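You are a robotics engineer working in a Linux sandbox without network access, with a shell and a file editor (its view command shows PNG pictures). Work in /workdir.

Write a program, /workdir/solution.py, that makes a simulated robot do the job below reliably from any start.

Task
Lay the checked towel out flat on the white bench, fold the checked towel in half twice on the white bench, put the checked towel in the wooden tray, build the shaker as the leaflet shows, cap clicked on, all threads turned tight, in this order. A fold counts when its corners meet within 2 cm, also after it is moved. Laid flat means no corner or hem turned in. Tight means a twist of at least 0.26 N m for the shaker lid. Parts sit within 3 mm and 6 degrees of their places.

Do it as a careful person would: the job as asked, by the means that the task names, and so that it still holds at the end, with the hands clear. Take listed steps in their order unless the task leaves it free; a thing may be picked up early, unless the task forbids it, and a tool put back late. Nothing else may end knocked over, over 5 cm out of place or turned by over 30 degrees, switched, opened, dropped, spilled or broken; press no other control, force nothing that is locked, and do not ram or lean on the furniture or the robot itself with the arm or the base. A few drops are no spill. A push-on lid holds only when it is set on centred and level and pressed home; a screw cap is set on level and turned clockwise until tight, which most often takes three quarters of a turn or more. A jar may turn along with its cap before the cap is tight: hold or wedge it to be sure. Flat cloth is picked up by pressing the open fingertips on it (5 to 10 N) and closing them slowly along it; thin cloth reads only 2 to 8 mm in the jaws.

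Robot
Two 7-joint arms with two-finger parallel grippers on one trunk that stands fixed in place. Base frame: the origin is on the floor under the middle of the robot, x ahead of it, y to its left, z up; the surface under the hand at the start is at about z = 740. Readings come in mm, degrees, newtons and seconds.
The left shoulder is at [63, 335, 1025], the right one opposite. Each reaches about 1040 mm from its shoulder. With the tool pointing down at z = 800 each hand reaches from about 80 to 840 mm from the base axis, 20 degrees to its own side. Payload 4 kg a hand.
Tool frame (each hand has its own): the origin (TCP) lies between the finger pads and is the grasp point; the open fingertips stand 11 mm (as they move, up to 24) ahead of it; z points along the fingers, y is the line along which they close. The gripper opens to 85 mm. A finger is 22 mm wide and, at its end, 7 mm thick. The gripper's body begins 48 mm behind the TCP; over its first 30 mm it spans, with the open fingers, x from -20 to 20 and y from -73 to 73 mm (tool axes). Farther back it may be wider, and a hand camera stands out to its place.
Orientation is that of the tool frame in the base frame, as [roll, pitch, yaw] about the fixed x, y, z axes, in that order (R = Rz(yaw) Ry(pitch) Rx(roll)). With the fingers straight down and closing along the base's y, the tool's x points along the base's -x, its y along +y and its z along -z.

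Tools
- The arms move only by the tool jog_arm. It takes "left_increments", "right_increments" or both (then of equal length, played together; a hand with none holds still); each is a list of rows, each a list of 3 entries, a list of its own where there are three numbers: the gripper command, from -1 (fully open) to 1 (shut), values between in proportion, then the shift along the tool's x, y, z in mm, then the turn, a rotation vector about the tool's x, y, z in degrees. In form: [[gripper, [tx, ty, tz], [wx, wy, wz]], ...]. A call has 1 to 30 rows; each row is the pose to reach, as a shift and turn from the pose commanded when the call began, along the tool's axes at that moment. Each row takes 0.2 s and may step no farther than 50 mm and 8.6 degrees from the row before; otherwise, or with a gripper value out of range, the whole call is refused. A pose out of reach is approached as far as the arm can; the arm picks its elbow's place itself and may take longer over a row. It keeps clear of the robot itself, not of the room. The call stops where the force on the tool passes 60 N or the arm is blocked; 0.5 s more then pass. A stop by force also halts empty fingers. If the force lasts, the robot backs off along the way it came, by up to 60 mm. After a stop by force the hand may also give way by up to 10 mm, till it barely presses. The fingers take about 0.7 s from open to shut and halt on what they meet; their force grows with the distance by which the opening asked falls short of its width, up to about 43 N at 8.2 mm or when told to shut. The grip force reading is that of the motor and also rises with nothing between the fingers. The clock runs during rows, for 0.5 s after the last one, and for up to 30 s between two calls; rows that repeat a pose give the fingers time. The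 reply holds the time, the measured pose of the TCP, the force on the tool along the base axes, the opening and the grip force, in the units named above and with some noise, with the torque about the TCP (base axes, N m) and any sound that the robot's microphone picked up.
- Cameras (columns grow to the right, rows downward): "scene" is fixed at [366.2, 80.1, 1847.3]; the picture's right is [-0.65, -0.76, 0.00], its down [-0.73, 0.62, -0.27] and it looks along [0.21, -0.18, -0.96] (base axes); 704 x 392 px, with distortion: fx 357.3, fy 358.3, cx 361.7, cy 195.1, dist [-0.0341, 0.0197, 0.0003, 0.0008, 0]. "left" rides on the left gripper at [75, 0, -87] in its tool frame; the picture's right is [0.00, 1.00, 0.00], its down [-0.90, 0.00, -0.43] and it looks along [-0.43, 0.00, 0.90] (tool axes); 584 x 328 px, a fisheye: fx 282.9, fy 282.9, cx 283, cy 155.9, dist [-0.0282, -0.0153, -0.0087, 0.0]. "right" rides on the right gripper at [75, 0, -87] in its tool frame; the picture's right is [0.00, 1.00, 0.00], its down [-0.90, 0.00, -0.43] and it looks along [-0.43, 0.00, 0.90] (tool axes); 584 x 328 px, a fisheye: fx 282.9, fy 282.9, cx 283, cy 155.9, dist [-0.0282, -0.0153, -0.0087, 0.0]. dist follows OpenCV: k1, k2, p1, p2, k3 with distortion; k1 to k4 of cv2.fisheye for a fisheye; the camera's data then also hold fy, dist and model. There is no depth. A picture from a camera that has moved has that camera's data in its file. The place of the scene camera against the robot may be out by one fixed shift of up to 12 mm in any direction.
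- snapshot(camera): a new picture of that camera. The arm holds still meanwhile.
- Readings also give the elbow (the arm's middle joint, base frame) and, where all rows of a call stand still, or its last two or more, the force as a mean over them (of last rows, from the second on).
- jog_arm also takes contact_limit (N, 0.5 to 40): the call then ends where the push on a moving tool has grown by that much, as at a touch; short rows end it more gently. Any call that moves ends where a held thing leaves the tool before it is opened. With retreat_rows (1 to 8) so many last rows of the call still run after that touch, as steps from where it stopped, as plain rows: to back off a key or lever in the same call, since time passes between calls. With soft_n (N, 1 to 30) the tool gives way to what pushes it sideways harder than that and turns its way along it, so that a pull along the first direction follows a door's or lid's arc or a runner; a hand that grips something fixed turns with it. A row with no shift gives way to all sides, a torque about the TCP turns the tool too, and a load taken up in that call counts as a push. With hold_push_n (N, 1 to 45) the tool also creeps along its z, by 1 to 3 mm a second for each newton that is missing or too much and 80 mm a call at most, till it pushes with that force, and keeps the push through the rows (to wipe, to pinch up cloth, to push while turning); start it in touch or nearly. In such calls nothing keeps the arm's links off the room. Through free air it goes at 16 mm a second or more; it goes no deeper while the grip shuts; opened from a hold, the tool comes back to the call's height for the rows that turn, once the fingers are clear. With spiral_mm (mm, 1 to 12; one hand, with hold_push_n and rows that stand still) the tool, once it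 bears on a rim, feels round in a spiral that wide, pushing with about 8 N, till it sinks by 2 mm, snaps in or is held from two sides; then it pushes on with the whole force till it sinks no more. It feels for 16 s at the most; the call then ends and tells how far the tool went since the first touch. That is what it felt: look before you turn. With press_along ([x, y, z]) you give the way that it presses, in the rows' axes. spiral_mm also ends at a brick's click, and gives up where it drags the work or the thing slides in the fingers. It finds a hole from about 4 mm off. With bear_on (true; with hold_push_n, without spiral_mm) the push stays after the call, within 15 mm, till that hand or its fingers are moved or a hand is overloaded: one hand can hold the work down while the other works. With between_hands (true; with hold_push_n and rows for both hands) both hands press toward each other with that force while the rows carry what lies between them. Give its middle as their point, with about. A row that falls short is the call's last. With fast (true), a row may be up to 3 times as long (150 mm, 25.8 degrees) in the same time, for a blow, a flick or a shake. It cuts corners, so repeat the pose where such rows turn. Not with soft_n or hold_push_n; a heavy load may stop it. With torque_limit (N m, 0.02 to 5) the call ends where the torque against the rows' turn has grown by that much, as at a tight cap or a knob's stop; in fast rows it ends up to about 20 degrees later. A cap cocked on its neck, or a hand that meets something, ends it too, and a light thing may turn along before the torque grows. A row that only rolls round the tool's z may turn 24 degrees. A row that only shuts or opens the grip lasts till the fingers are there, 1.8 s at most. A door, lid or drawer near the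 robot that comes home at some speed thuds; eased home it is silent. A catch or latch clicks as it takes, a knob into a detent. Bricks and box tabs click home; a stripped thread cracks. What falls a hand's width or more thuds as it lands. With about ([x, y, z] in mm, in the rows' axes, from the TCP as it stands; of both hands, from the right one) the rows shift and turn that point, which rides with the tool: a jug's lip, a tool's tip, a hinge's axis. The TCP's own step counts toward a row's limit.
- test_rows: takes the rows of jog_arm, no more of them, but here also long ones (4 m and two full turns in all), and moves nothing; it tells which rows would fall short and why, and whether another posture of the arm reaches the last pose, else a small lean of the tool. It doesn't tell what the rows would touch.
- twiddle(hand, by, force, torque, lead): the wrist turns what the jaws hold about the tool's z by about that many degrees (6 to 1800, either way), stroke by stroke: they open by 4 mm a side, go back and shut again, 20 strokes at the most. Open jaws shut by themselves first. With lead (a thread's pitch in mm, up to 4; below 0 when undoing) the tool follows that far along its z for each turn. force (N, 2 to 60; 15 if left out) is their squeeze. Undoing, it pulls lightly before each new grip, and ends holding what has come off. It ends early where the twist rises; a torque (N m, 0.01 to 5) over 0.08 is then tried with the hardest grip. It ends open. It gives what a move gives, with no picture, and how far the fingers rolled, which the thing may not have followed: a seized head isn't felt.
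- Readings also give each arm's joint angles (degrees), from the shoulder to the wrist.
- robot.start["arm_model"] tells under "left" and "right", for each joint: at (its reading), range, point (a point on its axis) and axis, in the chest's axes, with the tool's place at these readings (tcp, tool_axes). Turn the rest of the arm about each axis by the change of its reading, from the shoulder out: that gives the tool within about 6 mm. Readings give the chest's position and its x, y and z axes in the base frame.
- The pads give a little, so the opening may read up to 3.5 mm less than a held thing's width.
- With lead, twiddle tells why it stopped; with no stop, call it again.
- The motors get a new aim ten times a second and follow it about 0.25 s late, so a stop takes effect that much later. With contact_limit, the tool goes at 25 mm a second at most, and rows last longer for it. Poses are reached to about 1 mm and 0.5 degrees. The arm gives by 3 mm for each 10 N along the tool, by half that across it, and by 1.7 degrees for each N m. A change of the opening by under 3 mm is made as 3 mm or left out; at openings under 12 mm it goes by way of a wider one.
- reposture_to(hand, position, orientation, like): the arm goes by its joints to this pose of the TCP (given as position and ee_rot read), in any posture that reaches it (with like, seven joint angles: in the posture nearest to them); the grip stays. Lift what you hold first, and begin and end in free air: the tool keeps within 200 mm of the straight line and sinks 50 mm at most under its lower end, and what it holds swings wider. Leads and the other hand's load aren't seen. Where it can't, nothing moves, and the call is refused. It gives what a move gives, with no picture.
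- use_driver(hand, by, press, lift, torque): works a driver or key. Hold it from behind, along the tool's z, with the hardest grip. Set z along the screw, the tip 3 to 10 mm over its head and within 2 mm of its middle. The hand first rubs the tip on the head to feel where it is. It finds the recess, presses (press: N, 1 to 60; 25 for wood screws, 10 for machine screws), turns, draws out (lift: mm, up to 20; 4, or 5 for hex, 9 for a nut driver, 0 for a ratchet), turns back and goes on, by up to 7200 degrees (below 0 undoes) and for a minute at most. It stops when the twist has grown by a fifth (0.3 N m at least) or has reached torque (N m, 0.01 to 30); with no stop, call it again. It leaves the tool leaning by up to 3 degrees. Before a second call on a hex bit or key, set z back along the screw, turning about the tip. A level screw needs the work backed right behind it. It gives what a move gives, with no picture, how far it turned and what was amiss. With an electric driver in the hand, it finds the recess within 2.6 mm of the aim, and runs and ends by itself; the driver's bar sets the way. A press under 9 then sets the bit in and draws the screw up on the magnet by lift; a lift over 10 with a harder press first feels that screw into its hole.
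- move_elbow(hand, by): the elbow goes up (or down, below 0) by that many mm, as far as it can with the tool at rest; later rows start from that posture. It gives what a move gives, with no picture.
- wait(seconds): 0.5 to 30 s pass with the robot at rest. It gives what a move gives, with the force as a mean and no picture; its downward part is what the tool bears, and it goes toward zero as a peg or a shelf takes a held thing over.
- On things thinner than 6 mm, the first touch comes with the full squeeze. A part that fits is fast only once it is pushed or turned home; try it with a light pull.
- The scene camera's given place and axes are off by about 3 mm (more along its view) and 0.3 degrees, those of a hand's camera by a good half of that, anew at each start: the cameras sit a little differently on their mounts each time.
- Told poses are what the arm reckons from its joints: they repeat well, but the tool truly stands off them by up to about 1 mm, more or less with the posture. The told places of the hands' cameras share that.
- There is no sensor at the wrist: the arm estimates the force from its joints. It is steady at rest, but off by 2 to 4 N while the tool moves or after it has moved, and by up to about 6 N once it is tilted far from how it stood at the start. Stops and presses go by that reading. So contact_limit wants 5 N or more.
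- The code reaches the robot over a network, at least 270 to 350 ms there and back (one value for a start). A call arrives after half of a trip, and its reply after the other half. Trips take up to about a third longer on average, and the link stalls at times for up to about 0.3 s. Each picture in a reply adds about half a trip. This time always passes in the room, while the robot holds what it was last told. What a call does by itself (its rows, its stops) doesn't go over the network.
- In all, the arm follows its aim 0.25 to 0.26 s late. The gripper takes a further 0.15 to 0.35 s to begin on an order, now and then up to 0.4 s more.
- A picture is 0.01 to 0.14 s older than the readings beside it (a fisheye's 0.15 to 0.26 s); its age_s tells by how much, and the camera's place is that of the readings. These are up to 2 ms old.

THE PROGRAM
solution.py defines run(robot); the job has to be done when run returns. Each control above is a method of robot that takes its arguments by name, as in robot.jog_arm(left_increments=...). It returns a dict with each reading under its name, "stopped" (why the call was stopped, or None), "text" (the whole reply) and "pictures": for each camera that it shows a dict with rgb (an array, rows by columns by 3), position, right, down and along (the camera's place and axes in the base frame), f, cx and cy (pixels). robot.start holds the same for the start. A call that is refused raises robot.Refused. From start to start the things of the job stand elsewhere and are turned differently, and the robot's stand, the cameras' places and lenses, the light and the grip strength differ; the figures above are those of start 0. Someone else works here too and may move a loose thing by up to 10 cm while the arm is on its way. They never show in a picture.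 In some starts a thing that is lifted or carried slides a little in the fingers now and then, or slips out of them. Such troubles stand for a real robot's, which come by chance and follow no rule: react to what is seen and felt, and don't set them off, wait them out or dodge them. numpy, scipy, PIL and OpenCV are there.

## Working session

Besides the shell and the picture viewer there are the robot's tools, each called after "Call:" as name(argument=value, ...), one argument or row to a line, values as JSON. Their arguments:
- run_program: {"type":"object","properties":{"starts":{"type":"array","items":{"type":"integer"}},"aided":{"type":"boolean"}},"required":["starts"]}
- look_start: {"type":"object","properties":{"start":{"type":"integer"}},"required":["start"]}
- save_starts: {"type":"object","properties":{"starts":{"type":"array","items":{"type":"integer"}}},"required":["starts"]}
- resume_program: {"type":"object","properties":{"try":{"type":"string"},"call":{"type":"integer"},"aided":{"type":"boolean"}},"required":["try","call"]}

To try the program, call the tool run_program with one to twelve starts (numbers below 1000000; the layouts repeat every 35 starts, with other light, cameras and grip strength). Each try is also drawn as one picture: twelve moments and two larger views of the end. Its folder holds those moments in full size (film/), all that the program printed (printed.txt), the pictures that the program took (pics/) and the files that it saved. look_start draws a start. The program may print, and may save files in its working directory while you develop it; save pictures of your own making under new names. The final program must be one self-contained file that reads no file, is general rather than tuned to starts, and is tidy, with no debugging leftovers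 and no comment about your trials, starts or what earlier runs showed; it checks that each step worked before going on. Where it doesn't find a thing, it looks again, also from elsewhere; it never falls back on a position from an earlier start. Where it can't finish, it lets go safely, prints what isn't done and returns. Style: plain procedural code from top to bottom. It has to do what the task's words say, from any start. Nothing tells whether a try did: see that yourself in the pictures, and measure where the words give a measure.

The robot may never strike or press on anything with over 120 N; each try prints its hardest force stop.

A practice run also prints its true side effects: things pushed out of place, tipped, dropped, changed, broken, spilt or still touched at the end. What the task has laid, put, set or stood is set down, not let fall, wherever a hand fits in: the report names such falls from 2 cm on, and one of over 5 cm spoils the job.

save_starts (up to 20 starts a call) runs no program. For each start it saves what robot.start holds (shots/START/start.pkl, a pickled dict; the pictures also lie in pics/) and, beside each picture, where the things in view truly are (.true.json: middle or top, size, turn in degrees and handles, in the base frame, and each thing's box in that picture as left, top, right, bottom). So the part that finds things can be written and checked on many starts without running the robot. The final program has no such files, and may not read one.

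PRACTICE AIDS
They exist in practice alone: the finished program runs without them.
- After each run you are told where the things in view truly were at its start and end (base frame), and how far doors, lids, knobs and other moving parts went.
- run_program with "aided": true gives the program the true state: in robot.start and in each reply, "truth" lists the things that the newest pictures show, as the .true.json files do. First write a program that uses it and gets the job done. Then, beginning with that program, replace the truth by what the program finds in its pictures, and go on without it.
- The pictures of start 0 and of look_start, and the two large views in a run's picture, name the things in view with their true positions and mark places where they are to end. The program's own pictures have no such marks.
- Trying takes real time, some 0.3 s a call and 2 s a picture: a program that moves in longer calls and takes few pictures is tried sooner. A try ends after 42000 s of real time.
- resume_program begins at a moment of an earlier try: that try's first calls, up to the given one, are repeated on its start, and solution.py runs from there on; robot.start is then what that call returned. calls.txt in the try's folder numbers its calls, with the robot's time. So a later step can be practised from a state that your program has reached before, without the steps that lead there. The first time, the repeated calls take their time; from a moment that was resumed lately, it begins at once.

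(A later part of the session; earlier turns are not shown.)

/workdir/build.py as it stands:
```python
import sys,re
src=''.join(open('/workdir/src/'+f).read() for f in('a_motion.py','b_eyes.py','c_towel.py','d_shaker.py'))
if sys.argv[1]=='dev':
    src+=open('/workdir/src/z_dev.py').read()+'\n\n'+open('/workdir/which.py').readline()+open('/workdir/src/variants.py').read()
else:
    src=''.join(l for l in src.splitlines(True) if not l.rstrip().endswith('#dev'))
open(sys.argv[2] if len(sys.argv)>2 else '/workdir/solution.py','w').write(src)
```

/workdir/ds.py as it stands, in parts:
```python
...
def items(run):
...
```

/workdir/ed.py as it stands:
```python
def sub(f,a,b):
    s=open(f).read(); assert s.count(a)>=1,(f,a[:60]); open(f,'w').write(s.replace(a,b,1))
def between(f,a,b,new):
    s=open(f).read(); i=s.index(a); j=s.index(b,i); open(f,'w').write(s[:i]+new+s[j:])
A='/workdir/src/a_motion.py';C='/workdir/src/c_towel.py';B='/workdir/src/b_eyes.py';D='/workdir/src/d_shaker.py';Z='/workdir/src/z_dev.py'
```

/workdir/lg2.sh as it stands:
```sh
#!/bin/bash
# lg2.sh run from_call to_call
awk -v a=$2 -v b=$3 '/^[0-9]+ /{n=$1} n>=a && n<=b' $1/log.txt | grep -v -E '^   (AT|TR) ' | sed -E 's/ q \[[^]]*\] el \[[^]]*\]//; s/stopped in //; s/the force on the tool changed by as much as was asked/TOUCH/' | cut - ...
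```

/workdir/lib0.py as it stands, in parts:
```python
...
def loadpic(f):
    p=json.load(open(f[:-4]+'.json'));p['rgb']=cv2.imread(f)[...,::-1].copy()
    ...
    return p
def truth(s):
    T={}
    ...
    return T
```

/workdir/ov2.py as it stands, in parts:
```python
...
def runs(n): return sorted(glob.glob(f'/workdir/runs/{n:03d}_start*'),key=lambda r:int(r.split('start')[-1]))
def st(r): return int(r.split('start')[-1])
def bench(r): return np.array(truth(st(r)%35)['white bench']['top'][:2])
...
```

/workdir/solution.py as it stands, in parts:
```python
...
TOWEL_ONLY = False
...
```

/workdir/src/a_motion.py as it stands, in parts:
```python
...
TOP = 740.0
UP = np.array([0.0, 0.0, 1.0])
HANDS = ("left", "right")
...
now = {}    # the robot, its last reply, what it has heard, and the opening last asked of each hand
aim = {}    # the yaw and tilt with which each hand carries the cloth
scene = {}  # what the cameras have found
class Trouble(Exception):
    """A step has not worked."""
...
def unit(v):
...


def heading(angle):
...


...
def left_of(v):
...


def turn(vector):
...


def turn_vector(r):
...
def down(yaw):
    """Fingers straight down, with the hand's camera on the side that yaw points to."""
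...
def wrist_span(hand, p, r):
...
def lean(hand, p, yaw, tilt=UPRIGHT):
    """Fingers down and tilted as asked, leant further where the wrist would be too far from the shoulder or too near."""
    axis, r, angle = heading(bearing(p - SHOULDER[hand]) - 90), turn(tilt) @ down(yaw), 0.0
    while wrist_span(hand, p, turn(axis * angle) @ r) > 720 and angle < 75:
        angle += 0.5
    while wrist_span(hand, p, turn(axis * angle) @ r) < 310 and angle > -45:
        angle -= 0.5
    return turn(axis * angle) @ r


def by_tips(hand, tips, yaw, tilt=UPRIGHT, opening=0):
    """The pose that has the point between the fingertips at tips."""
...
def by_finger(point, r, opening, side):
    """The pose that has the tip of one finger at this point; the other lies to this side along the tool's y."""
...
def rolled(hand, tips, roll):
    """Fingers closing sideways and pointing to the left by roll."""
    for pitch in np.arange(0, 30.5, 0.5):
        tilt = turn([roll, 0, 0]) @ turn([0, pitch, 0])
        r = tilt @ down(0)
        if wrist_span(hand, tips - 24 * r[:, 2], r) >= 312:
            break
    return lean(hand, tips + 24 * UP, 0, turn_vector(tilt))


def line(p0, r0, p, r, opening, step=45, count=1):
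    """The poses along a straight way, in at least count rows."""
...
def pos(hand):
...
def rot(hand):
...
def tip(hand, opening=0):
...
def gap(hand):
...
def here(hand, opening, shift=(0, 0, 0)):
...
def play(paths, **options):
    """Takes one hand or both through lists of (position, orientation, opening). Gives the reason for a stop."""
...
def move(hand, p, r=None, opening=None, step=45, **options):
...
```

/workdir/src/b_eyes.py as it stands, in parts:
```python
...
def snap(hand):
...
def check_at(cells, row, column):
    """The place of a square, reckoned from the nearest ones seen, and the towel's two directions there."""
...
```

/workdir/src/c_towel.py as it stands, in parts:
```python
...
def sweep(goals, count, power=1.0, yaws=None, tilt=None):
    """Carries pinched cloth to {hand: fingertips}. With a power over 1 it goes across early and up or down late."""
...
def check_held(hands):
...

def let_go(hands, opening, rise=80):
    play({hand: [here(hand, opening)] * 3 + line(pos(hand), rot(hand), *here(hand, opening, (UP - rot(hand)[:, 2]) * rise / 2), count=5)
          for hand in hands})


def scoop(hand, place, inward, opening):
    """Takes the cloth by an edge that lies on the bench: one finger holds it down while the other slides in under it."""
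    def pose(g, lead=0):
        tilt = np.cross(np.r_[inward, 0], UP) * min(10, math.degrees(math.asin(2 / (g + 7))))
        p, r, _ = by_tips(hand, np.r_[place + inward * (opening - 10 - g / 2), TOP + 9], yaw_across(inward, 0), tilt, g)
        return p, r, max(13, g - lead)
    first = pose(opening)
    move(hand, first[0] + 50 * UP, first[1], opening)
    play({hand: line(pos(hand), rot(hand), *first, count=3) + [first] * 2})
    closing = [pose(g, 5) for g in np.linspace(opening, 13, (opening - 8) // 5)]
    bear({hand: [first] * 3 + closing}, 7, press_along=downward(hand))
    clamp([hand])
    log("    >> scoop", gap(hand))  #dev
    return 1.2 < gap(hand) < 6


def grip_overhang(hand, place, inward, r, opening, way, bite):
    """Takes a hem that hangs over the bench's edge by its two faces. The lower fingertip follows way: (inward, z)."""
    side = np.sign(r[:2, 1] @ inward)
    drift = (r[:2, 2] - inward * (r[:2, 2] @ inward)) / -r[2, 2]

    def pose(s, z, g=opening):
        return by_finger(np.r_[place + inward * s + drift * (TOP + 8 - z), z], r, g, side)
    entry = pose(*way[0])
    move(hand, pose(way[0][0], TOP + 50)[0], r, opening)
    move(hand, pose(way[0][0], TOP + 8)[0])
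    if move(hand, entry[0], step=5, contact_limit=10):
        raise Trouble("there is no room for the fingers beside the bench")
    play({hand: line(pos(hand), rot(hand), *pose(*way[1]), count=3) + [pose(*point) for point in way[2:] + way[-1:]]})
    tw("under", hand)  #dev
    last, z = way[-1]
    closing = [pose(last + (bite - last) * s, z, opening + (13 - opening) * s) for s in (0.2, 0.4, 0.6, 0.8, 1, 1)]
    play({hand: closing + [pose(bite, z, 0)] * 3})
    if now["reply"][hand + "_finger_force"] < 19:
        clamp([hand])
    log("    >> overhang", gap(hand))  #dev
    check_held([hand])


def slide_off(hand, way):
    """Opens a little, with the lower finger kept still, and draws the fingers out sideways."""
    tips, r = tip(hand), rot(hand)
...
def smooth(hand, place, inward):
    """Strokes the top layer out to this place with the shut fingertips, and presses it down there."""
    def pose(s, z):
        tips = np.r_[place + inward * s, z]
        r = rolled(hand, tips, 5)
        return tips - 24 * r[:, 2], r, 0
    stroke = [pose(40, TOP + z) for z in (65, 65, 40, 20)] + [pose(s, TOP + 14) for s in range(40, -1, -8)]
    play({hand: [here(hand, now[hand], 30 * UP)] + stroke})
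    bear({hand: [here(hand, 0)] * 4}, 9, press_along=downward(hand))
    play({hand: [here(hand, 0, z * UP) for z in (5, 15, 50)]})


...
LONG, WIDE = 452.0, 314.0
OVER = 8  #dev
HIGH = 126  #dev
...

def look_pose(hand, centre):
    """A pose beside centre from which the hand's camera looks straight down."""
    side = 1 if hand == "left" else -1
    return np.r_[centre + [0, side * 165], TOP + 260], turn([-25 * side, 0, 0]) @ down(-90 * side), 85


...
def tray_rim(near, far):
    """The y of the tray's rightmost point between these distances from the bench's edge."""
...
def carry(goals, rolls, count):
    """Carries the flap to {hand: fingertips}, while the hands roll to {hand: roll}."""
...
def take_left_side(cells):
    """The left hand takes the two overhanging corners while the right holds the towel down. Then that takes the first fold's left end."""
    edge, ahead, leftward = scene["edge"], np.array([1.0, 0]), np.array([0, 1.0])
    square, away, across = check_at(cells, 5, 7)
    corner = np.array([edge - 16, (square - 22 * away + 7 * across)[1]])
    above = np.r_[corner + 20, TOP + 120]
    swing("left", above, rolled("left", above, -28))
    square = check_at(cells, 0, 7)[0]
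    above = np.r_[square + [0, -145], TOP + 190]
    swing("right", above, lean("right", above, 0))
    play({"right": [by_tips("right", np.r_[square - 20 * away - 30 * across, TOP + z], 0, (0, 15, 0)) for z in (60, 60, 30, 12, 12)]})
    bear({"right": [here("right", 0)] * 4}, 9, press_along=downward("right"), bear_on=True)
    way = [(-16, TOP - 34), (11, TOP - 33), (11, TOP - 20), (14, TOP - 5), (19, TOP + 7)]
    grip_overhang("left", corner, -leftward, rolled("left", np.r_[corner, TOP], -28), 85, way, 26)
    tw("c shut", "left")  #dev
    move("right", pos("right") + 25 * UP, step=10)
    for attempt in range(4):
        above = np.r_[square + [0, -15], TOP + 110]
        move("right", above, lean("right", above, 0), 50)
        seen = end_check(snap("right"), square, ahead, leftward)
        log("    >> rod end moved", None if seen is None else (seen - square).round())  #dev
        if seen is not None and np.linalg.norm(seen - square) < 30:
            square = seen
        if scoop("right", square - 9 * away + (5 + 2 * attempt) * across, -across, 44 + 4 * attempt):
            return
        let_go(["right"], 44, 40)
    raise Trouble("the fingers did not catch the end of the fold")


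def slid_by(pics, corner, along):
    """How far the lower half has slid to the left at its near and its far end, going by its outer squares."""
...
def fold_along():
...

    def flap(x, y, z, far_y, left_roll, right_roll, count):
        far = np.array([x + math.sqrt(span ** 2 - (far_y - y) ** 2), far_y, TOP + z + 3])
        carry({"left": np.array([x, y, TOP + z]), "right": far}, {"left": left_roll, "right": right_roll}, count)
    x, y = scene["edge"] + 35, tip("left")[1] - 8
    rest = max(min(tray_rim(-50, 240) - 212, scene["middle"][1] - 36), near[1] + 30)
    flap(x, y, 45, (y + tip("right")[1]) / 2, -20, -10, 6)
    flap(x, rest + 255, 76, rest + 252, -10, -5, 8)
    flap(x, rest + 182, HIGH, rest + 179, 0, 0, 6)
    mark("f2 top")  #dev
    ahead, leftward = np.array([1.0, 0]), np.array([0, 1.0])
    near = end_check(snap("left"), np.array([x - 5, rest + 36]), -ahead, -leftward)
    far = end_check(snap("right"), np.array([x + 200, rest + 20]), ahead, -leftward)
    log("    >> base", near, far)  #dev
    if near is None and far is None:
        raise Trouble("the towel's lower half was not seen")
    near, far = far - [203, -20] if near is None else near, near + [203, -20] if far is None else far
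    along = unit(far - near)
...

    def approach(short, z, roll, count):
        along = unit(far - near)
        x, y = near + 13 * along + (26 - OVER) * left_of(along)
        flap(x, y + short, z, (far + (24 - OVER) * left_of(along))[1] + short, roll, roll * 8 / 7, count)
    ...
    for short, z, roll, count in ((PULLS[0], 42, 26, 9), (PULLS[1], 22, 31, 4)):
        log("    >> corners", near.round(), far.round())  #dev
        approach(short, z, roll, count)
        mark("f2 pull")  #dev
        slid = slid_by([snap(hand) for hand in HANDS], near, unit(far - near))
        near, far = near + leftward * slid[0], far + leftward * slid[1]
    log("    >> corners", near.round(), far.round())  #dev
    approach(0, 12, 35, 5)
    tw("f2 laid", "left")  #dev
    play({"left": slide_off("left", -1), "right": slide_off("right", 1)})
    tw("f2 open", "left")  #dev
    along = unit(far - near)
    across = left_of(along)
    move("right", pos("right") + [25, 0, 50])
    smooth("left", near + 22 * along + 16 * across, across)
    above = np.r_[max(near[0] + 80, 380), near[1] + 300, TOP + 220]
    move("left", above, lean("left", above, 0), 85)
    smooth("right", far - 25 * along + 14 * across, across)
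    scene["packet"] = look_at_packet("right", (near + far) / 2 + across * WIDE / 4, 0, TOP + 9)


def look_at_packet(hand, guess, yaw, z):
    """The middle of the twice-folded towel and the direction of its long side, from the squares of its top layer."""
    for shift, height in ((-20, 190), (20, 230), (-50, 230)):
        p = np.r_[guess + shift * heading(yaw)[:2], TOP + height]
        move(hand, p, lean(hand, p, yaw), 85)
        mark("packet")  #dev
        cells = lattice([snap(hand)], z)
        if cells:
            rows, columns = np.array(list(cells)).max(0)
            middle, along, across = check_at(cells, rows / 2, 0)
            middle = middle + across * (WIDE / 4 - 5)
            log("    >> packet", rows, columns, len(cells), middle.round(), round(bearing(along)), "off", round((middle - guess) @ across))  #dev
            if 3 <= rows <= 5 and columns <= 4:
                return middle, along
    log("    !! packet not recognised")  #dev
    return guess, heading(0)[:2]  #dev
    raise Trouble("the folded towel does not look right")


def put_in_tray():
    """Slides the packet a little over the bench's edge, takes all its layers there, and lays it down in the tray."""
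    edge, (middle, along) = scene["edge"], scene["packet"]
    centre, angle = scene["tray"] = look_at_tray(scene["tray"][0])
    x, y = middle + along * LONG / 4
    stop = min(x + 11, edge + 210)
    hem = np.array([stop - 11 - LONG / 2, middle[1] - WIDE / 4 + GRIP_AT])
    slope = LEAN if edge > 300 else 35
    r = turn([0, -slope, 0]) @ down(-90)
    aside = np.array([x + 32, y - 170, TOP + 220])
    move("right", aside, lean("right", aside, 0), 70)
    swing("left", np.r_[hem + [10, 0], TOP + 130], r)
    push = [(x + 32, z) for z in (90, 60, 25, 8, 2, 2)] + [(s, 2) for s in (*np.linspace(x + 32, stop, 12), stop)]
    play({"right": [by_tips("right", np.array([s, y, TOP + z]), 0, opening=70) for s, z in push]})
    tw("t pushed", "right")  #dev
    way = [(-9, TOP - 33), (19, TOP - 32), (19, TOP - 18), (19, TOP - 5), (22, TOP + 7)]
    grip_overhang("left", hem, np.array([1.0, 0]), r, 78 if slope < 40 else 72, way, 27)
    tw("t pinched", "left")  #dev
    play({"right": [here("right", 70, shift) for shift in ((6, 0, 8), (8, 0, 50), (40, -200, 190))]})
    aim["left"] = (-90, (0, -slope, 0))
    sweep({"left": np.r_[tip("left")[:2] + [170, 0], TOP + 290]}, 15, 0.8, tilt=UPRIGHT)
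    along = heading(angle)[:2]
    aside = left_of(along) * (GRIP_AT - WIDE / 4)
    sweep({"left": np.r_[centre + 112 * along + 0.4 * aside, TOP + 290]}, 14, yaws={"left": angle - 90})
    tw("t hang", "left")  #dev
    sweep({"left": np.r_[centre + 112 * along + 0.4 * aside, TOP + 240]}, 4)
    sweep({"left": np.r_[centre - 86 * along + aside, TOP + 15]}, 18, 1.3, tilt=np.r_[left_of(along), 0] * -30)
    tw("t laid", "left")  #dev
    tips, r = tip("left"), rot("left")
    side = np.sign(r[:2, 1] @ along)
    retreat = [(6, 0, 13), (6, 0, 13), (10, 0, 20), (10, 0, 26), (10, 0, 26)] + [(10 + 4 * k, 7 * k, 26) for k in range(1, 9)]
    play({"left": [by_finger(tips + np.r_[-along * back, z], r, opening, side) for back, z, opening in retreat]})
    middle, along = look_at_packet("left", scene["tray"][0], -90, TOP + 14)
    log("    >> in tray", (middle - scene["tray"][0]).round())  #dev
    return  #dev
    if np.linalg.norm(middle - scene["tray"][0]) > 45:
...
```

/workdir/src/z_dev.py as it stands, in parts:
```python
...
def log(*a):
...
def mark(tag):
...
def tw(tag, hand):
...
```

View /tmp/v.png

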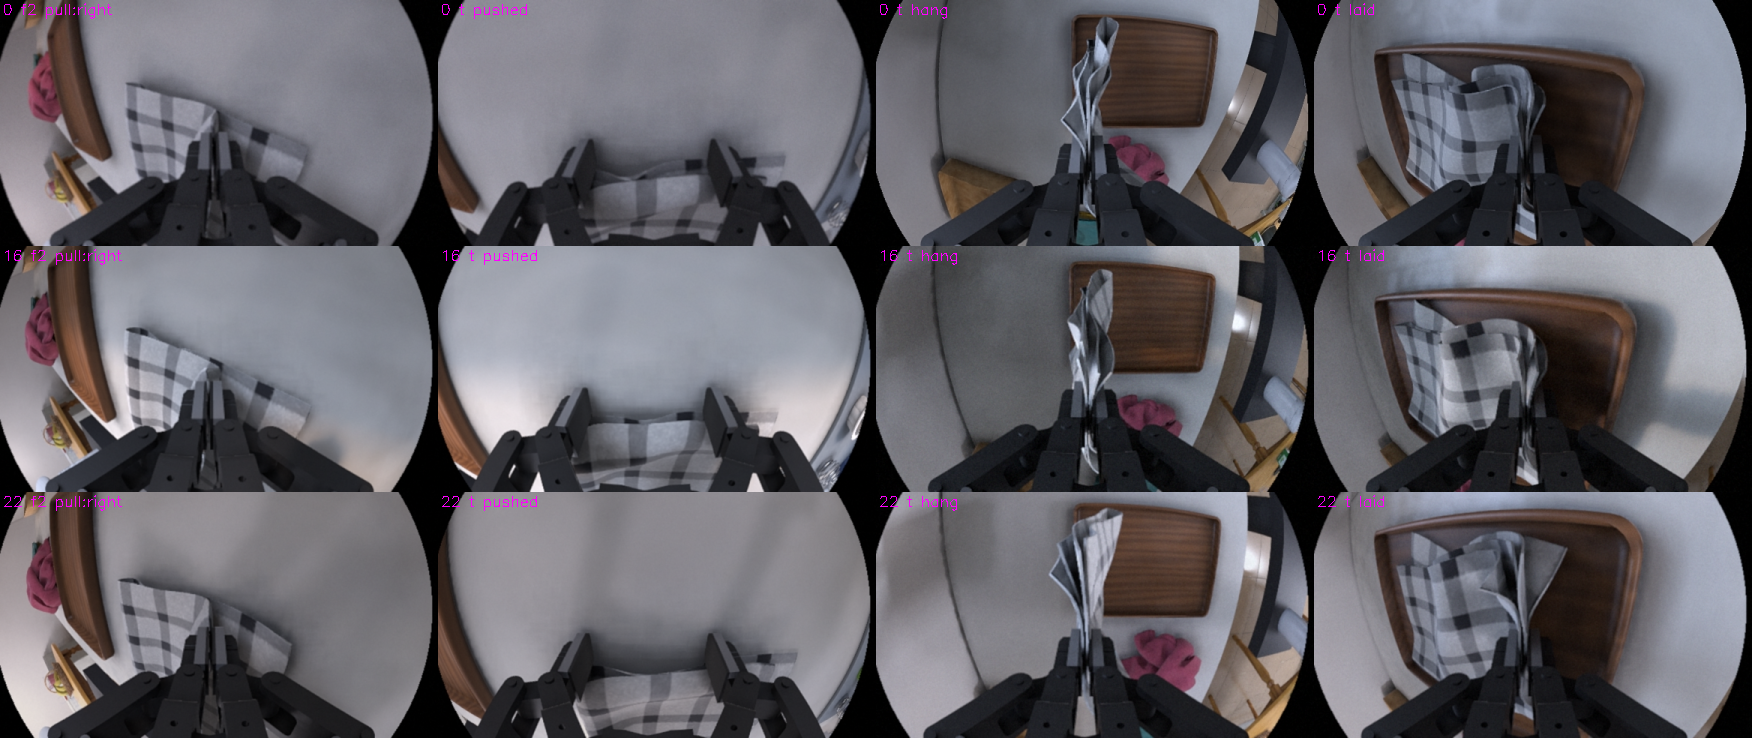

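```bash
cd /workdir && cat > elb.py <<'E'
import sys,re,json,numpy as np
sys.path.insert(0,'/workdir')
from ov2 import *
for n in sys.argv[1:]:
  for r in runs(int(n)):
    b=bench(r);L=[]
    for l in open(r+'/log.txt'):
        k=re.match(r'(\d+) t \S+ r (\[.*?\]).* el (\[.*?\]) (\S+)',l)
        if k: e=json.loads(k[3]);L.append((round(e[1]-(b[1]-715)),e,k[1],k[4]))
    print(st(r),b,*sorted(L)[:2])
E
python3 elb.py 30 31; python3 - <<'E'
import sys;sys.path.insert(0,'/workdir')
from lib0 import truth
for k,v in truth(0).items(): print(k,{a:b for a,b in v.items() if a not in('name','box','own_corners')})
E
```

```text
0 [680. 210.] (84, [296, -421, 1361], '164', 'grasp/sink') (89, [287, -416, 1368], '165', 'fit/grasp')
1 [730. 210.] (99, [312, -406, 1353], '128', 'grasp/sink') (101, [303, -404, 1360], '130', 'grasp/jaws')
3 [730. 210.] (122, [279, -383, 1380], '40', 'look_down/glide') (122, [393, -383, 1276], '126', 'shift_bottle/jaws')
8 [730. 210.] (116, [451, -389, 1170], '110', 'stand_bottle/raise_bottle') (116, [452, -389, 1166], '109', 'raise_bottle/swing')
9 [630. 110.] (86, [346, -519, 1269], '82', 'flap/carry') (104, [364, -501, 1259], '84', 'dev_run/fold_along')
11 [630. 110.] (121, [254, -484, 1365], '180', 'grasp/sink') (131, [247, -474, 1373], '181', 'fit/grasp')
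12 [680. 210.] (133, [301, -372, 1367], '100', 'grasp/sink') (136, [264, -369, 1391], '99', 'fit/grasp')
16 [680. 160.] (108, [275, -447, 1367], '130', 'grasp/sink') (114, [267, -441, 1374], '131', 'fit/grasp')
17 [580. 110.] (133, [244, -472, 1376], '203', 'grasp/sink') (143, [234, -462, 1384], '205', 'grasp/jaws')
22 [680. 160.] (62, [369, -493, 1260], '84', 'flap/carry') (80, [384, -475, 1250], '86', 'dev_run/fold_along')
29 [730. 260.] (75, [392, -380, 1279], '129', 'locate_bottle/fly') (83, [451, -372, 1176], '127', 'stand_bottle/raise_bottle')
30 [580. 210.] (99, [261, -406, 1387], '27', 'set_down/jaws') (100, [261, -405, 1387], '26', 'set_down/sink')
0 [680. 210.] (38, [392, -467, 1243], '92', 'flap/carry') (55, [409, -450, 1227], '94', 'dev_run/fold_along')
1 [730. 210.] (60, [409, -445, 1230], '73', 'flap/carry') (77, [425, -428, 1209], '75', 'dev_run/fold_along')
3 [730. 210.] (121, [392, -384, 1277], '50', 'shift_bottle/jaws') (121, [394, -384, 1275], '49', 'stand_bottle/shift_bottle')
8 [730. 210.] (114, [455, -391, 1157], '40', 'raise_bottle/swing') (117, [460, -388, 1140], '42', 'stand_bottle/raise_bottle')
9 [630. 110.] (75, [339, -530, 1268], '87', 'flap/carry') (92, [360, -513, 1256], '89', 'dev_run/fold_along')
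11 [630. 110.] (81, [343, -524, 1268], '93', 'flap/carry') (97, [363, -508, 1256], '95', 'dev_run/fold_along')
12 [680. 210.] (38, [392, -467, 1245], '83', 'flap/carry') (53, [407, -452, 1229], '85', 'dev_run/fold_along')
16 [680. 160.] (66, [377, -489, 1251], '92', 'flap/carry') (83, [395, -472, 1235], '94', 'dev_run/fold_along')
17 [580. 110.] (70, [326, -535, 1279], '91', 'flap/carry') (89, [345, -516, 1272], '93', 'dev_run/fold_along')
22 [680. 160.] (84, [386, -471, 1250], '91', 'flap/carry') (102, [402, -453, 1237], '93', 'dev_run/fold_along')
24 [630. 160.] (133, [284, -422, 1369], '84', 'grasp/sink') (139, [274, -416, 1377], '85', 'trials/grasp')
30 [580. 210.] (100, [137, -405, 1432], '1', 'spread_towel/find_scene') (105, [-50, -400, 1425], '48', 'drape/sweep')
checked towel {'centre': [554.0, -120.0, 743.0], 'corners': [[743.0, -273.0, 755.0], [600.0, 38.0, 748.0], [347.0, 43.0, 744.0], [515.0, -268.0, 749.0]], 'top_z': 762.0, 'lies_open': 0.57}
white bench {'top': [680.0, 210.0, 740.0], 'size': [1360.0, 680.0], 'yaw': -90.0}
linen tray {'top': [576.0, 215.0, 746.0], 'size': [208.0, 278.0], 'yaw': -75.0}
shaker bottle {'centre': [656.0, -438.0, 823.0], 'size': [58.0, 58.0, 150.0], 'yaw': -16.0, 'tilt': 0, 'foot_top_z': [748.0, 898.0]}
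wire mixing ball {'centre': [441.0, -326.0, 768.0], 'size': [38.0, 38.0, 38.0], 'yaw': -88.0, 'tilt': 0, 'foot_top_z': [749.0, 787.0]}
strainer {'centre': [531.0, -323.0, 767.0], 'size': [52.0, 49.0, 39.0], 'yaw': -88.0, 'tilt': 0, 'foot_top_z': [748.0, 787.0]}
carry ring {'centre': [533.0, -407.0, 752.0], 'size': [60.0, 87.0, 8.0], 'yaw': -88.0, 'tilt': 0, 'foot_top_z': [748.0, 756.0]}
shaker lid {'centre': [409.0, -460.0, 764.0], 'size': [60.0, 60.0, 38.0], 'yaw': -154.0, 'tilt': 10, 'foot_top_z': [738.0, 789.0]}
spout cap {'centre': [663.0, -356.0, 758.0], 'size': [27.0, 27.0, 20.0], 'yaw': 114.0, 'tilt': 0, 'foot_top_z': [748.0, 768.0]}
grey draining board {'centre': [533.0, -365.0, 746.0], 'size': [160.0, 270.0, 13.0], 'yaw': -88.0, 'tilt': 0, 'foot_top_z': [740.0, 753.0]}
wooden tray {'centre': [576.0, 215.0, 752.0], 'size': [220.0, 290.0, 25.0], 'yaw': -75.0, 'tilt': 0, 'foot_top_z': [740.0, 765.0]}
```

```bash
cd /workdir && python3 - <<'E'
import sys;sys.path.insert(0,'/workdir')
from lib0 import truth,loadpic
import numpy as np,cv2,glob
print([(s,*map(int,truth(s)['white bench']['top'][:2])) for s in range(35)])
f=glob.glob('shots/29/pics/*scene.png')[0];p=loadpic(f);im=cv2.resize(cv2.imread(f),None,fx=1.6,fy=1.6)
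def pr(q):
    d=np.array(q,float)-p['position'];z=d@p['along'];return (int(1.6*(p['cx']+p['f']*(d@p['right'])/z)),int(1.6*(p['cy']+p['f']*(d@p['down'])/z)))
for x in(0,200,400,600):
    for z,c in((740,(0,255,0)),(1250,(0,0,255))):
        cv2.circle(im,pr([x,-500,z]),4,c,-1);cv2.putText(im,str(x),pr([x,-500,z]),0,.5,c,1)
cv2.imwrite('/tmp/v.png',im)
E
grep -E ' r .*flap/carry' runs/031_start12/log.txt | cut -c1-170
```

```text
[(0, 680, 210), (1, 730, 210), (2, 730, 110), (3, 730, 210), (4, 680, 210), (5, 730, 160), (6, 680, 210), (7, 680, 210), (8, 730, 210), (9, 630, 110), (10, 630, 210), (11, 630, 110), (12, 680, 210), (13, 630, 210), (14, 630, 210), (15, 730, 160), (16, 680, 160), (17, 580, 110), (18, 730, 260), (19, 680, 160), (20, 580, 160), (21, 680, 160), (22, 680, 160), (23, 680, 110), (24, 630, 160), (25, 730, 160), (26, 730, 160), (27, 730, 260), (28, 680, 160), (29, 730, 260), (30, 580, 210), (31, 680, 160), (32, 730, 260), (33, 730, 110), (34, 730, 260)]
71 t 166.9 r [575.2, 35.1, 810.5] [170, 0, 0] F [-1.6, -0.1, 0.7] gap 2.3 38.8 q [41, 61, 6, 49, 2, 76, -38] el [343, -92, 1226] flap/carry 
72 t 169.4 r [574.9, 123.6, 843.5] [175, 0, 0] F [-5.6, -1.0, 1.3] gap 2.3 38.9 q [44, 68, 5, 27, 0, 88, -42] el [345, -63, 1182] flap/carry 
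73 t 171.4 r [576.6, 47.6, 900.3] [-180, 0, 0] F [-1.9, 0.0, 0.3] gap 2.3 38.4 q [37, 52, 2, 50, -2, 77, -35] el [331, -135, 1281] flap/carry 
76 t 173.7 r [573.8, 2.3, 896.7] [180, 0, 0] F [-6.3, 2.7, 1.0] gap 2.3 38.3 q [34, 48, 2, 60, -2, 72, -32] el [324, -161, 1305] flap/carry 
77 t 176.2 r [574.9, -88.6, 805.8] [-150, 0, 0] F [-6.0, 3.3, 0.5] gap 2.3 38.7 q [-3, 50, -21, 89, -22, 39, 6] el [381, -352, 1296] flap/carry 
80 t 178.8 r [575.4, -124.3, 785.1] [-145, 0, 0] F [-5.0, 3.3, -0.8] gap 2.3 39.0 q [-13, 55, -26, 92, -24, 37, 16] el [392, -410, 1270] flap/carry 
83 t 181.5 r [573.1, -168.4, 773.1] [-140, 0, 0] F [-8.0, 5.3, 2.2] gap 2.7 38.2 q [-22, 59, -29, 91, -24, 40, 24] el [392, -467, 1245] flap/carry 
```

View /tmp/v.png

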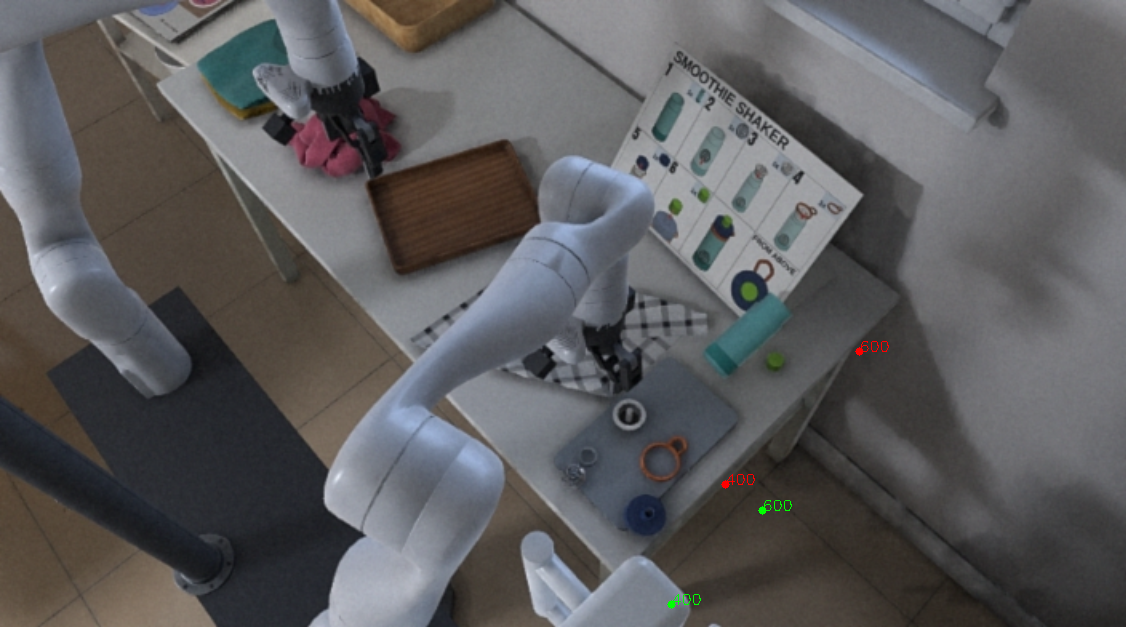

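```bash
cd /workdir && cp -r src /tmp/src031 && python3 - <<'E'
from ed import *
# corner grip
sub(A,"if wrist_span(hand, tips - 24 * r[:, 2], r) >= 312:","if wrist_span(hand, tips - 24 * r[:, 2], r) >= 296:")
sub(A,"while wrist_span(hand, p, turn(axis * angle) @ r) < 310 and angle > -45:","while wrist_span(hand, p, turn(axis * angle) @ r) < 290 and angle > -45:")
between(C,"    side = np.sign(r[:2, 1] @ inward)\n    drift","    play({hand: line(pos(hand), rot(hand), *pose(*way[1])",'''    side = np.sign(r[:2, 1] @ inward)
    drift = 1.3 * (r[:2, 2] - inward * (r[:2, 2] @ inward)) / -r[2, 2]

    def pose(s, z, g=opening):
        return by_finger(np.r_[place + inward * s + drift * (TOP + 8 - z), z], r, g, side)
    entry = pose(*way[0])
    move(hand, pose(way[0][0], TOP + 50)[0], r, opening)
    move(hand, pose(way[0][0], TOP + 8)[0])
    if move(hand, entry[0], step=5, contact_limit=10):
        deepest = way[0][1] + pos(hand)[2] - entry[0][2] + 2
        log("    !! deepest", deepest)  #dev
        if deepest > TOP - 10:
            raise Trouble("there is no room for the fingers beside the bench")
        way = [(s, max(z, deepest)) for s, z in way]
''')
sub(C,'''    stroke = [pose(40, TOP + z) for z in (65, 65, 40, 20)] + [pose(s, TOP + 14) for s in range(40, -1, -8)]
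    play({hand: [here(hand, now[hand], 30 * UP)] + stroke})
''','''    tips = tip(hand) + [0, 10, 45]
    stroke = [pose(40, TOP + z) for z in (65, 65, 40, 20)] + [pose(s, TOP + 14) for s in range(40, -1, -8)]
    play({hand: [(tips - 24 * stroke[0][1][:, 2], stroke[0][1], now[hand])] + stroke})
''')
between(C,"OVER = 8  #dev","\n\ndef look_pose",'''ASIDE = 29  #dev
FAR = 20  #dev
HIGH = 134  #dev
ARC = 1.0  #dev
LAND = 180  #dev
''')
between(C,"    def flap(x, y, z, far_y","    mark(\"f2 top\")",'''    def flap(x, y, z, far_y, far_z, left_roll, right_roll, count):
        far = np.array([x + math.sqrt(span ** 2 - (far_y - y) ** 2 - (far_z - z) ** 2), far_y, TOP + far_z])
        carry({"left": np.array([x, y, TOP + z]), "right": far}, {"left": left_roll, "right": right_roll}, count)
    x, y = scene["edge"] + 35, tip("left")[1] - 8
    rest = max(min(tray_rim(-50, 240) - 212, scene["middle"][1] - 36), near[1] + 30)
    flap(x, y, 45, (y + tip("right")[1]) / 2, 48, -20, -10, 6)
    flap(x, rest + 255, 76, rest + 252, 79, -10, -5, 8)
    flap(x, rest + 182, HIGH, rest + 179, 145, 0, 0, 6)
''')
between(C,"    def approach(short, z, roll, count):","    tw(\"f2 laid\"",'''    def approach(short, z, far_z, roll, count):
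        along = unit(far - near)
        x, y = near + ASIDE * left_of(along)
        flap(x, y + short, z, (far + FAR * left_of(along))[1] + short, z + 3 + ARC * (far_z - z - 3), roll, roll * 8 / 7, count)
    approach(132, HIGH - 6, 142, 0, 2)
    approach(92, 84, 126, 13, 4)
    for short, z, far_z, roll, count in ((52, 42, 104, 26, 5), (22, 22, 70, 31, 4)):
        log("    >> corners", near.round(), far.round())  #dev
        approach(short, z, far_z, roll, count)
        mark("f2 pull")  #dev
        slid = slid_by([snap(hand) for hand in HANDS], near, unit(far - near))
        near, far = near + leftward * slid[0], far + leftward * slid[1]
    log("    >> corners", near.round(), far.round())  #dev
    approach(7, 15, 42, 34, 3)
    approach(0, 12, 15, 35, 3)
''')
sub(C,'''0, TOP + 9)


def look_at_packet(hand, guess, yaw, z):''','''0, TOP + 9)
    move("right", *by_tips("right", np.r_[scene["packet"][0] + [60, 0], TOP + 190], 0, opening=85)); tw("far end", "right")  #dev


def look_at_packet(hand, guess, yaw, z):''')
sub(C,"for shift, height in ((-20, 190), (20, 230), (-50, 230)):","for shift, height in ((25, 230), (-20, 190), (60, 230)):")
sub(C,"middle, along, across = check_at(cells, rows / 2, 0)","middle, along, across = check_at(cells, max(rows - 2, rows / 2), 0)")
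between(C,"    hem = np.array([stop","    aside = np.array([x + 32",'''    hem = np.array([stop - 11 - LONG / 2, middle[1] - WIDE / 4 + 27])

    def slant(yaw, back):
        return turn_vector(turn(heading(yaw + 90) * -back) @ turn(heading(yaw) * -16))
    slope = 42 if edge > 300 else 37
    r = turn(slant(0, slope)) @ down(-90)
''')
sub(C,'r, 78 if slope < 40 else 72, way, 27)','r, 77 if slope < 40 else 72, way, 27)')
between(C,'    aim["left"] = (-90, (0, -slope, 0))','    tw("t laid"','''    aim["left"] = (-90, slant(0, slope))
    sweep({"left": np.r_[tip("left")[:2] + [170, 0], TOP + 290]}, 15, 0.8, tilt=slant(0, 0))
    along = heading(angle)[:2]
    sweep({"left": np.r_[centre + LAND * along, TOP + 290]}, 14, yaws={"left": angle - 90}, tilt=slant(angle, 0))
    tw("t hang", "left")  #dev
    sweep({"left": np.r_[centre + LAND * along, TOP + 255]}, 3)
    sweep({"left": np.r_[centre - 86 * along - 44 * left_of(along), TOP + 15]}, 22, 1.2, tilt=slant(angle, 30))
''')
E
cat > src/variants.py <<'E'
V = lambda arc, far, land: dict(TOWEL_ONLY=True, ARC=arc, FAR=far, LAND=land)
VARIANTS = {9: V(1.0, 20, 180), 17: V(0.7, 20, 150), 30: V(1.0, 26, 210), 20: V(1.15, 20, 180), 2: V(0.7, 26, 180), 18: V(1.0, 20, 150),
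            23: V(1.15, 26, 210), 27: V(0.4, 20, 180), 10: V(1.0, 14, 150), 25: V(0.7, 14, 210), 14: V(1.0, 20, 180), 21: V(0.85, 20, 180)}
E
python3 build.py dev && python3 mock2.py towel runs/029_start20 2>&1 | tail -20
```

```text
  CLOSE 20 ['fold_along973', 'take_left_side953', 'scoop642']
  CLOSE 20 ['take_left_side953', 'scoop644', 'bear225']
  CLOSE 24 ['take_left_side953', 'scoop645', 'clamp583']
ok t 239
```

```bash
cd /workdir && for r in runs/03[01]_start*; do echo -n "${r##*/}: "; grep -E '>> (overhang|scoop)|take_left_side/bear' $r/log.txt | sed -E 's/.*>> //; s/.*gap [0-9.]+ ([0-9.]+).*/F\1/' | tr '\n' ' '; grep -m1 'flap/carry' $r/log.txt | sed -E 's/.*(gap [0-9.]+ [0-9.]+).*/\1/' | tr '\n' ' '; echo; done; ./lg2.sh runs/031_start17 62 92 | cut -c1-150
```

```text
030_start0: 
030_start1: 
030_start11: overhang 2.5 scoop 0.0 scoop 0.0 scoop 0.0 scoop 0.0 
030_start12: 
030_start16: 
030_start17: 
030_start22: overhang 2.4 scoop 2.0 overhang 4.4 gap 2.4 44.0 
030_start29: 
030_start3: 
030_start30: 
030_start8: 
030_start9: overhang 10.1 scoop 2.3 overhang 2.7 gap 9.8 39.6 
031_start0: F30.4 overhang 2.1 scoop 2.1 overhang 4.4 gap 2.1 42.5 
031_start1: F32.0 overhang 2.4 scoop 2.4 overhang 4.9 gap 2.4 39.3 
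031_start11: F32.8 overhang 2.5 scoop 2.0 overhang 4.5 gap 2.5 40.1 
031_start12: F31.2 overhang 3.0 scoop 2.3 overhang 4.9 gap 2.3 39.2 
031_start16: F31.0 overhang 2.4 scoop 2.4 overhang 4.8 gap 2.4 39.4 
031_start17: F32.8 overhang 2.4 scoop 1.5 overhang 12.9 gap 2.4 41.4 
031_start22: F32.0 overhang 2.4 scoop 2.8 overhang 4.8 gap 2.4 43.9 
031_start24: 
031_start3: 
031_start30: F20.9 
031_start8: 
031_start9: F34.0 overhang 2.3 scoop 2.0 overhang 1.6 gap 2.3 40.8 
62 t 150.5 r [410.7, -73.1, 774.8] [-180, 15, 0] F [0.0, 0.2, 1.3] gap 0.0 33.0 fold_along/take_left_side 
63 t 152.1 r [411.2, -72.8, 767.8] [-180, 15, 0] F [-1.8, -1.0, 5.7] gap 0.0 32.8 take_left_side/bear 
64 t 153.5 l [225.6, -56.6, 818.1] [152, 11, -6] F [1.6, 0.3, -1.3] gap 84.9 0.0 take_left_side/grip_overhang 
65 t 154.7 l [215.3, -56.3, 777.0] [152, 11, -6] F [2.1, 0.5, -1.4] gap 84.9 0.0 take_left_side/grip_overhang 
66 t 157.3 l [205.1, -56.5, 734.4] [152, 11, -6] F [0.5, -0.7, 0.8] gap 84.9 0.1 take_left_side/grip_overhang 
67 t 159.5 l [214.3, -90.9, 776.9] [152, 11, -6] F [2.1, -1.0, -0.1] gap 84.9 0.1 take_left_side/grip_overhang 
68 snap left 84.9 under
   TW under 68 [[222, -52, 778], [218, -347, 741], [219, -351, 742], [223, -54, 776]] 0.52 778.0
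69 t 162.6 l [217.8, -54.9, 767.1] [152, 11, -6] F [2.2, 0.6, -0.1] gap 2.4 41.3 take_left_side/grip_overhang 
    >> overhang 2.4
70 snap left 2.4 c shut
   TW c shut 70 [[224, -49, 776], [214, -342, 740], [213, -343, 742], [226, -49, 779]] 0.5 779.0
71 t 164.4 r [410.4, -73.2, 788.4] [-180, 15, 0] F [-0.4, -0.2, -0.7] gap 0.0 33.0 fold_along/take_left_side 
72 t 165.8 r [424.3, -58.7, 850.1] [-180, 0, 0] F [-1.9, -0.4, 0.5] gap 49.5 0.1 fold_along/take_left_side 
73 snap right 49.5 
   TW  73 [[224, -49, 776], [214, -342, 740], [213, -343, 742], [226, -49, 779]] 0.51 779.0
    >> rod end moved [9. 6.]
74 t 167.7 r [425.1, -44.6, 819.5] [178, 0, 0] F [-0.6, -0.7, 1.7] gap 44.7 0.1 take_left_side/scoop 
75 t 169.5 r [425.1, -44.5, 771.2] [178, 0, 0] F [0.0, 0.2, 2.8] gap 44.7 0.1 take_left_side/scoop 
76 t 172.5 r [425.4, -55.2, 765.4] [175, 0, 0] F [-0.6, 3.4, 7.7] gap 12.9 2.3 scoop/bear 
77 t 179.3 r [424.9, -57.3, 766.2] [175, 0, 0] F [-1.2, 1.2, 4.6] gap 5.1 7.1 scoop/clamp 
78 t 181.2 r [424.5, -58.1, 765.8] [175, 0, 0] F [-0.5, 0.2, 2.2] gap 1.5 40.9 scoop/clamp 
    >> scoop 1.5
79 t 183.3 l [264.4, -65.8, 807.6] [160, 0, 0] F [1.7, 0.8, -0.8] gap 2.4 41.4 flap/carry 
79 t 183.3 r [477.7, -64.1, 811.1] [170, 0, 0] F [-1.9, -0.3, 0.3] gap 1.5 41.1 flap/carry 
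80 t 185.8 l [262.7, 28.6, 839.9] [170, 0, 0] F [-0.2, -0.7, -1.7] gap 2.4 40.7 flap/carry 
80 t 185.8 r [476.7, 24.2, 842.4] [175, 0, 0] F [-1.4, -1.2, 0.7] gap 1.5 40.6 flap/carry 
81 t 187.8 l [264.2, -49.1, 897.7] [180, 0, 0] F [0.2, 1.3, -0.3] gap 2.4 41.1 flap/carry 
81 t 187.8 r [477.8, -51.9, 901.5] [180, 0, 0] F [-0.9, 0.6, -0.2] gap 1.5 40.7 flap/carry 
82 snap left 2.4 f2 top
   TW f2 top 82 [[268, -49, 910], [242, -223, 741], [241, -222, 743], [269, -50, 912]] 0.33 912.0
83 snap right 1.5 f2 top
   TW f2 top 83 [[268, -49, 910], [242, -223, 741], [241, -222, 743], [269, -50, 912]] 0.33 912.0
    >> base [ 266.042726   -194.86216775] [ 468.24879629 -215.34798026]
84 t 190.0 l [252.5, -71.8, 892.8] [-180, 0, 0] F [0.9, 1.3, 0.6] gap 2.4 40.1 flap/carry 
84 t 190.0 r [464.5, -95.4, 897.2] [-180, 0, 0] F [-0.6, 1.0, 0.5] gap 1.5 40.3 flap/carry 
    >> corners [ 238. -224.] [ 468. -247.]
85 t 192.6 l [252.2, -161.7, 803.9] [-154, 0, 0] F [-0.5, 0.9, 0.0] gap 2.4 40.9 flap/carry 
85 t 192.6 r [465.3, -187.1, 805.0] [-150, 0, 0] F [-1.1, -0.2, 0.7] gap 1.5 41.1 flap/carry 
86 snap left 2.4 f2 pull
   TW f2 pull 86 [[256, -166, 816], [242, -223, 741], [241, -223, 743], [257, -167, 816]] 0.27 816.0
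87 snap right 1.5 f2 pull
   TW f2 pull 87 [[256, -166, 816], [242, -223, 741], [241, -223, 743], [257, -167, 817]] 0.27 817.0
    >> outer [array([-0., -2.]), array([-0.])]
    >> corners [ 238. -226.] [ 468. -248.]
88 t 195.1 l [252.4, -197.9, 782.4] [-148, 0, 0] F [-0.8, 1.5, -0.3] gap 2.4 41.0 flap/carry 
88 t 195.1 r [464.6, -221.4, 784.5] [-144, 0, 0] F [-2.0, 0.9, 0.5] gap 1.5 41.0 flap/carry 
89 snap left 2.4 f2 pull
   TW f2 pull 89 [[256, -204, 794], [242, -223, 741], [241, -223, 743], [258, -205, 794]] 0.25 795.0
90 snap right 1.5 f2 pull
   TW f2 pull 90 [[256, -204, 794], [242, -223, 741], [241, -223, 743], [258, -205, 795]] 0.25 795.0
    >> outer [array([ 2., -2.]), array([], dtype=float64)]
    >> corners [ 238. -226.] [ 468. -248.]
91 t 197.8 l [251.6, -224.1, 774.1] [-152, -2, 0] F [-0.2, 1.2, 0.1] gap 2.4 41.2 flap/carry 
91 t 197.8 r [464.1, -252.6, 772.8] [-140, 0, 0] F [-0.6, 0.1, 0.7] gap 1.5 40.6 flap/carry 
92 snap left 2.4 f2 laid
   TW f2 laid 92 [[255, -229, 786], [242, -228, 741], [241, -228, 743], [256, -230, 786]] 0.24 787.0
```

```bash
cd /workdir && python3 - <<'E'
from ed import *
sub(C,'''    move("right", *by_tips("right", np.r_[scene["packet"][0] + [60, 0], TOP + 190], 0, opening=85)); tw("far end", "right")  #dev\n''','')
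sub(C,"    return 1.2 < gap(hand) < 6\n","    return has_layers(hand, 2)\n")
sub(C,"def let_go(hands,",'''def has_layers(hand, count):
    return 0.88 * count < gap(hand) < count + 3


def let_go(hands,''')
sub(C,'''def grip_overhang(hand, place, inward, r, opening, way, bite):
    """Takes a hem that hangs over the bench's edge by its two faces. The lower fingertip follows way: (inward, z)."""''',
'''def grip_overhang(hand, place, inward, r, opening, way, bite, layers):
    """Takes a hem that hangs over the bench's edge by its two faces, or else lets it be. The lower fingertip follows way: (inward, z)."""''')
sub(C,'''    log("    >> overhang", gap(hand))  #dev
    check_held([hand])
''','''    log("    >> overhang", gap(hand))  #dev
    if has_layers(hand, layers):
        return True
    play({hand: closing[::-1] + [pose(*point) for point in way[::-1]] + [pose(way[0][0], TOP + 50)]})
    return False
''')
sub(C,'''    grip_overhang("left", corner, -leftward, rolled("left", np.r_[corner, TOP], -28), 85, way, 26)
''','''    r = rolled("left", np.r_[corner, TOP], -28)
    if not any(grip_overhang("left", corner + shift, -leftward, r, 85, way, 26, 2) for shift in ((0, 0), (1, 4), (2, -4), (0, 9))):
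        raise Trouble("the fingers did not catch the two corners")
''')
between(C,'    play({"right": [by_tips("right", np.array([s, y, TOP + z]), 0, opening=70)','    tw("t pinched"','''    play({"right": [by_tips("right", np.array([s, y, TOP + z]), 0, opening=70) for s, z in push]})
    tw("t pushed", "right")  #dev
    way = [(-9, TOP - 33), (19, TOP - 32), (19, TOP - 18), (19, TOP - 5), (22, TOP + 7)]
    while not grip_overhang("left", hem, np.array([1.0, 0]), r, 77 if slope < 40 else 72, way, 27, 4):
        hem = hem - [8, 0]
        if hem[0] < edge - 55:
            raise Trouble("the fingers did not catch all the layers")
        move("right", pos("right") - [8, 0, 0], step=4)
''')
E
sed -i 's/                g=3.0$/                g=3.0 if "put_in_tray" not in S else 4.5/' mock2.py; python3 build.py dev && python3 mock2.py towel runs/029_start20 2>&1 | tail -20; sed -n '/^def put_in_tray/,$p' src/c_towel.py
```

```text
  CLOSE 20 ['fold_along982', 'take_left_side962', 'scoop646']
  CLOSE 20 ['take_left_side962', 'scoop648', 'bear225']
  CLOSE 24 ['take_left_side962', 'scoop649', 'clamp583']
ok t 237
def put_in_tray():
    """Slides the packet a little over the bench's edge, takes all its layers there, and lays it down in the tray."""
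    edge, (middle, along) = scene["edge"], scene["packet"]
    centre, angle = scene["tray"] = look_at_tray(scene["tray"][0])
    x, y = middle + along * LONG / 4
    stop = min(x + 11, edge + 210)
    hem = np.array([stop - 11 - LONG / 2, middle[1] - WIDE / 4 + 27])

    def slant(yaw, back):
        return turn_vector(turn(heading(yaw + 90) * -back) @ turn(heading(yaw) * -16))
    slope = 42 if edge > 300 else 37
    r = turn(slant(0, slope)) @ down(-90)
    aside = np.array([x + 32, y - 170, TOP + 220])
    move("right", aside, lean("right", aside, 0), 70)
    swing("left", np.r_[hem + [10, 0], TOP + 130], r)
    push = [(x + 32, z) for z in (90, 60, 25, 8, 2, 2)] + [(s, 2) for s in (*np.linspace(x + 32, stop, 12), stop)]
    play({"right": [by_tips("right", np.array([s, y, TOP + z]), 0, opening=70) for s, z in push]})
    tw("t pushed", "right")  #dev
    way = [(-9, TOP - 33), (19, TOP - 32), (19, TOP - 18), (19, TOP - 5), (22, TOP + 7)]
    while not grip_overhang("left", hem, np.array([1.0, 0]), r, 77 if slope < 40 else 72, way, 27, 4):
        hem = hem - [8, 0]
        if hem[0] < edge - 55:
            raise Trouble("the fingers did not catch all the layers")
        move("right", pos("right") - [8, 0, 0], step=4)
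    tw("t pinched", "left")  #dev
    play({"right": [here("right", 70, shift) for shift in ((6, 0, 8), (8, 0, 50), (40, -200, 190))]})
    aim["left"] = (-90, slant(0, slope))
    sweep({"left": np.r_[tip("left")[:2] + [170, 0], TOP + 290]}, 15, 0.8, tilt=slant(0, 0))
    along = heading(angle)[:2]
    sweep({"left": np.r_[centre + LAND * along, TOP + 290]}, 14, yaws={"left": angle - 90}, tilt=slant(angle, 0))
    tw("t hang", "left")  #dev
    sweep({"left": np.r_[centre + LAND * along, TOP + 255]}, 3)
    sweep({"left": np.r_[centre - 86 * along - 44 * left_of(along), TOP + 15]}, 22, 1.2, tilt=slant(angle, 30))
    tw("t laid", "left")  #dev
    tips, r = tip("left"), rot("left")
    side = np.sign(r[:2, 1] @ along)
    retreat = [(6, 0, 13), (6, 0, 13), (10, 0, 20), (10, 0, 26), (10, 0, 26)] + [(10 + 4 * k, 7 * k, 26) for k in range(1, 9)]
    play({"left": [by_finger(tips + np.r_[-along * back, z], r, opening, side) for back, z, opening in retreat]})
    middle, along = look_at_packet("left", scene["tray"][0], -90, TOP + 14)
    log("    >> in tray", (middle - scene["tray"][0]).round())  #dev
    return  #dev
    if np.linalg.norm(middle - scene["tray"][0]) > 45:
        raise Trouble("the towel does not lie well inside the tray")
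```

```bash
cd /workdir && python3 - <<'E'
from ed import *
sub(C,'''    tw("t pushed", "right")  #dev''','''    tw("t pushed", "left")  #dev''')
E
python3 build.py dev
```

```text
(no output)
```

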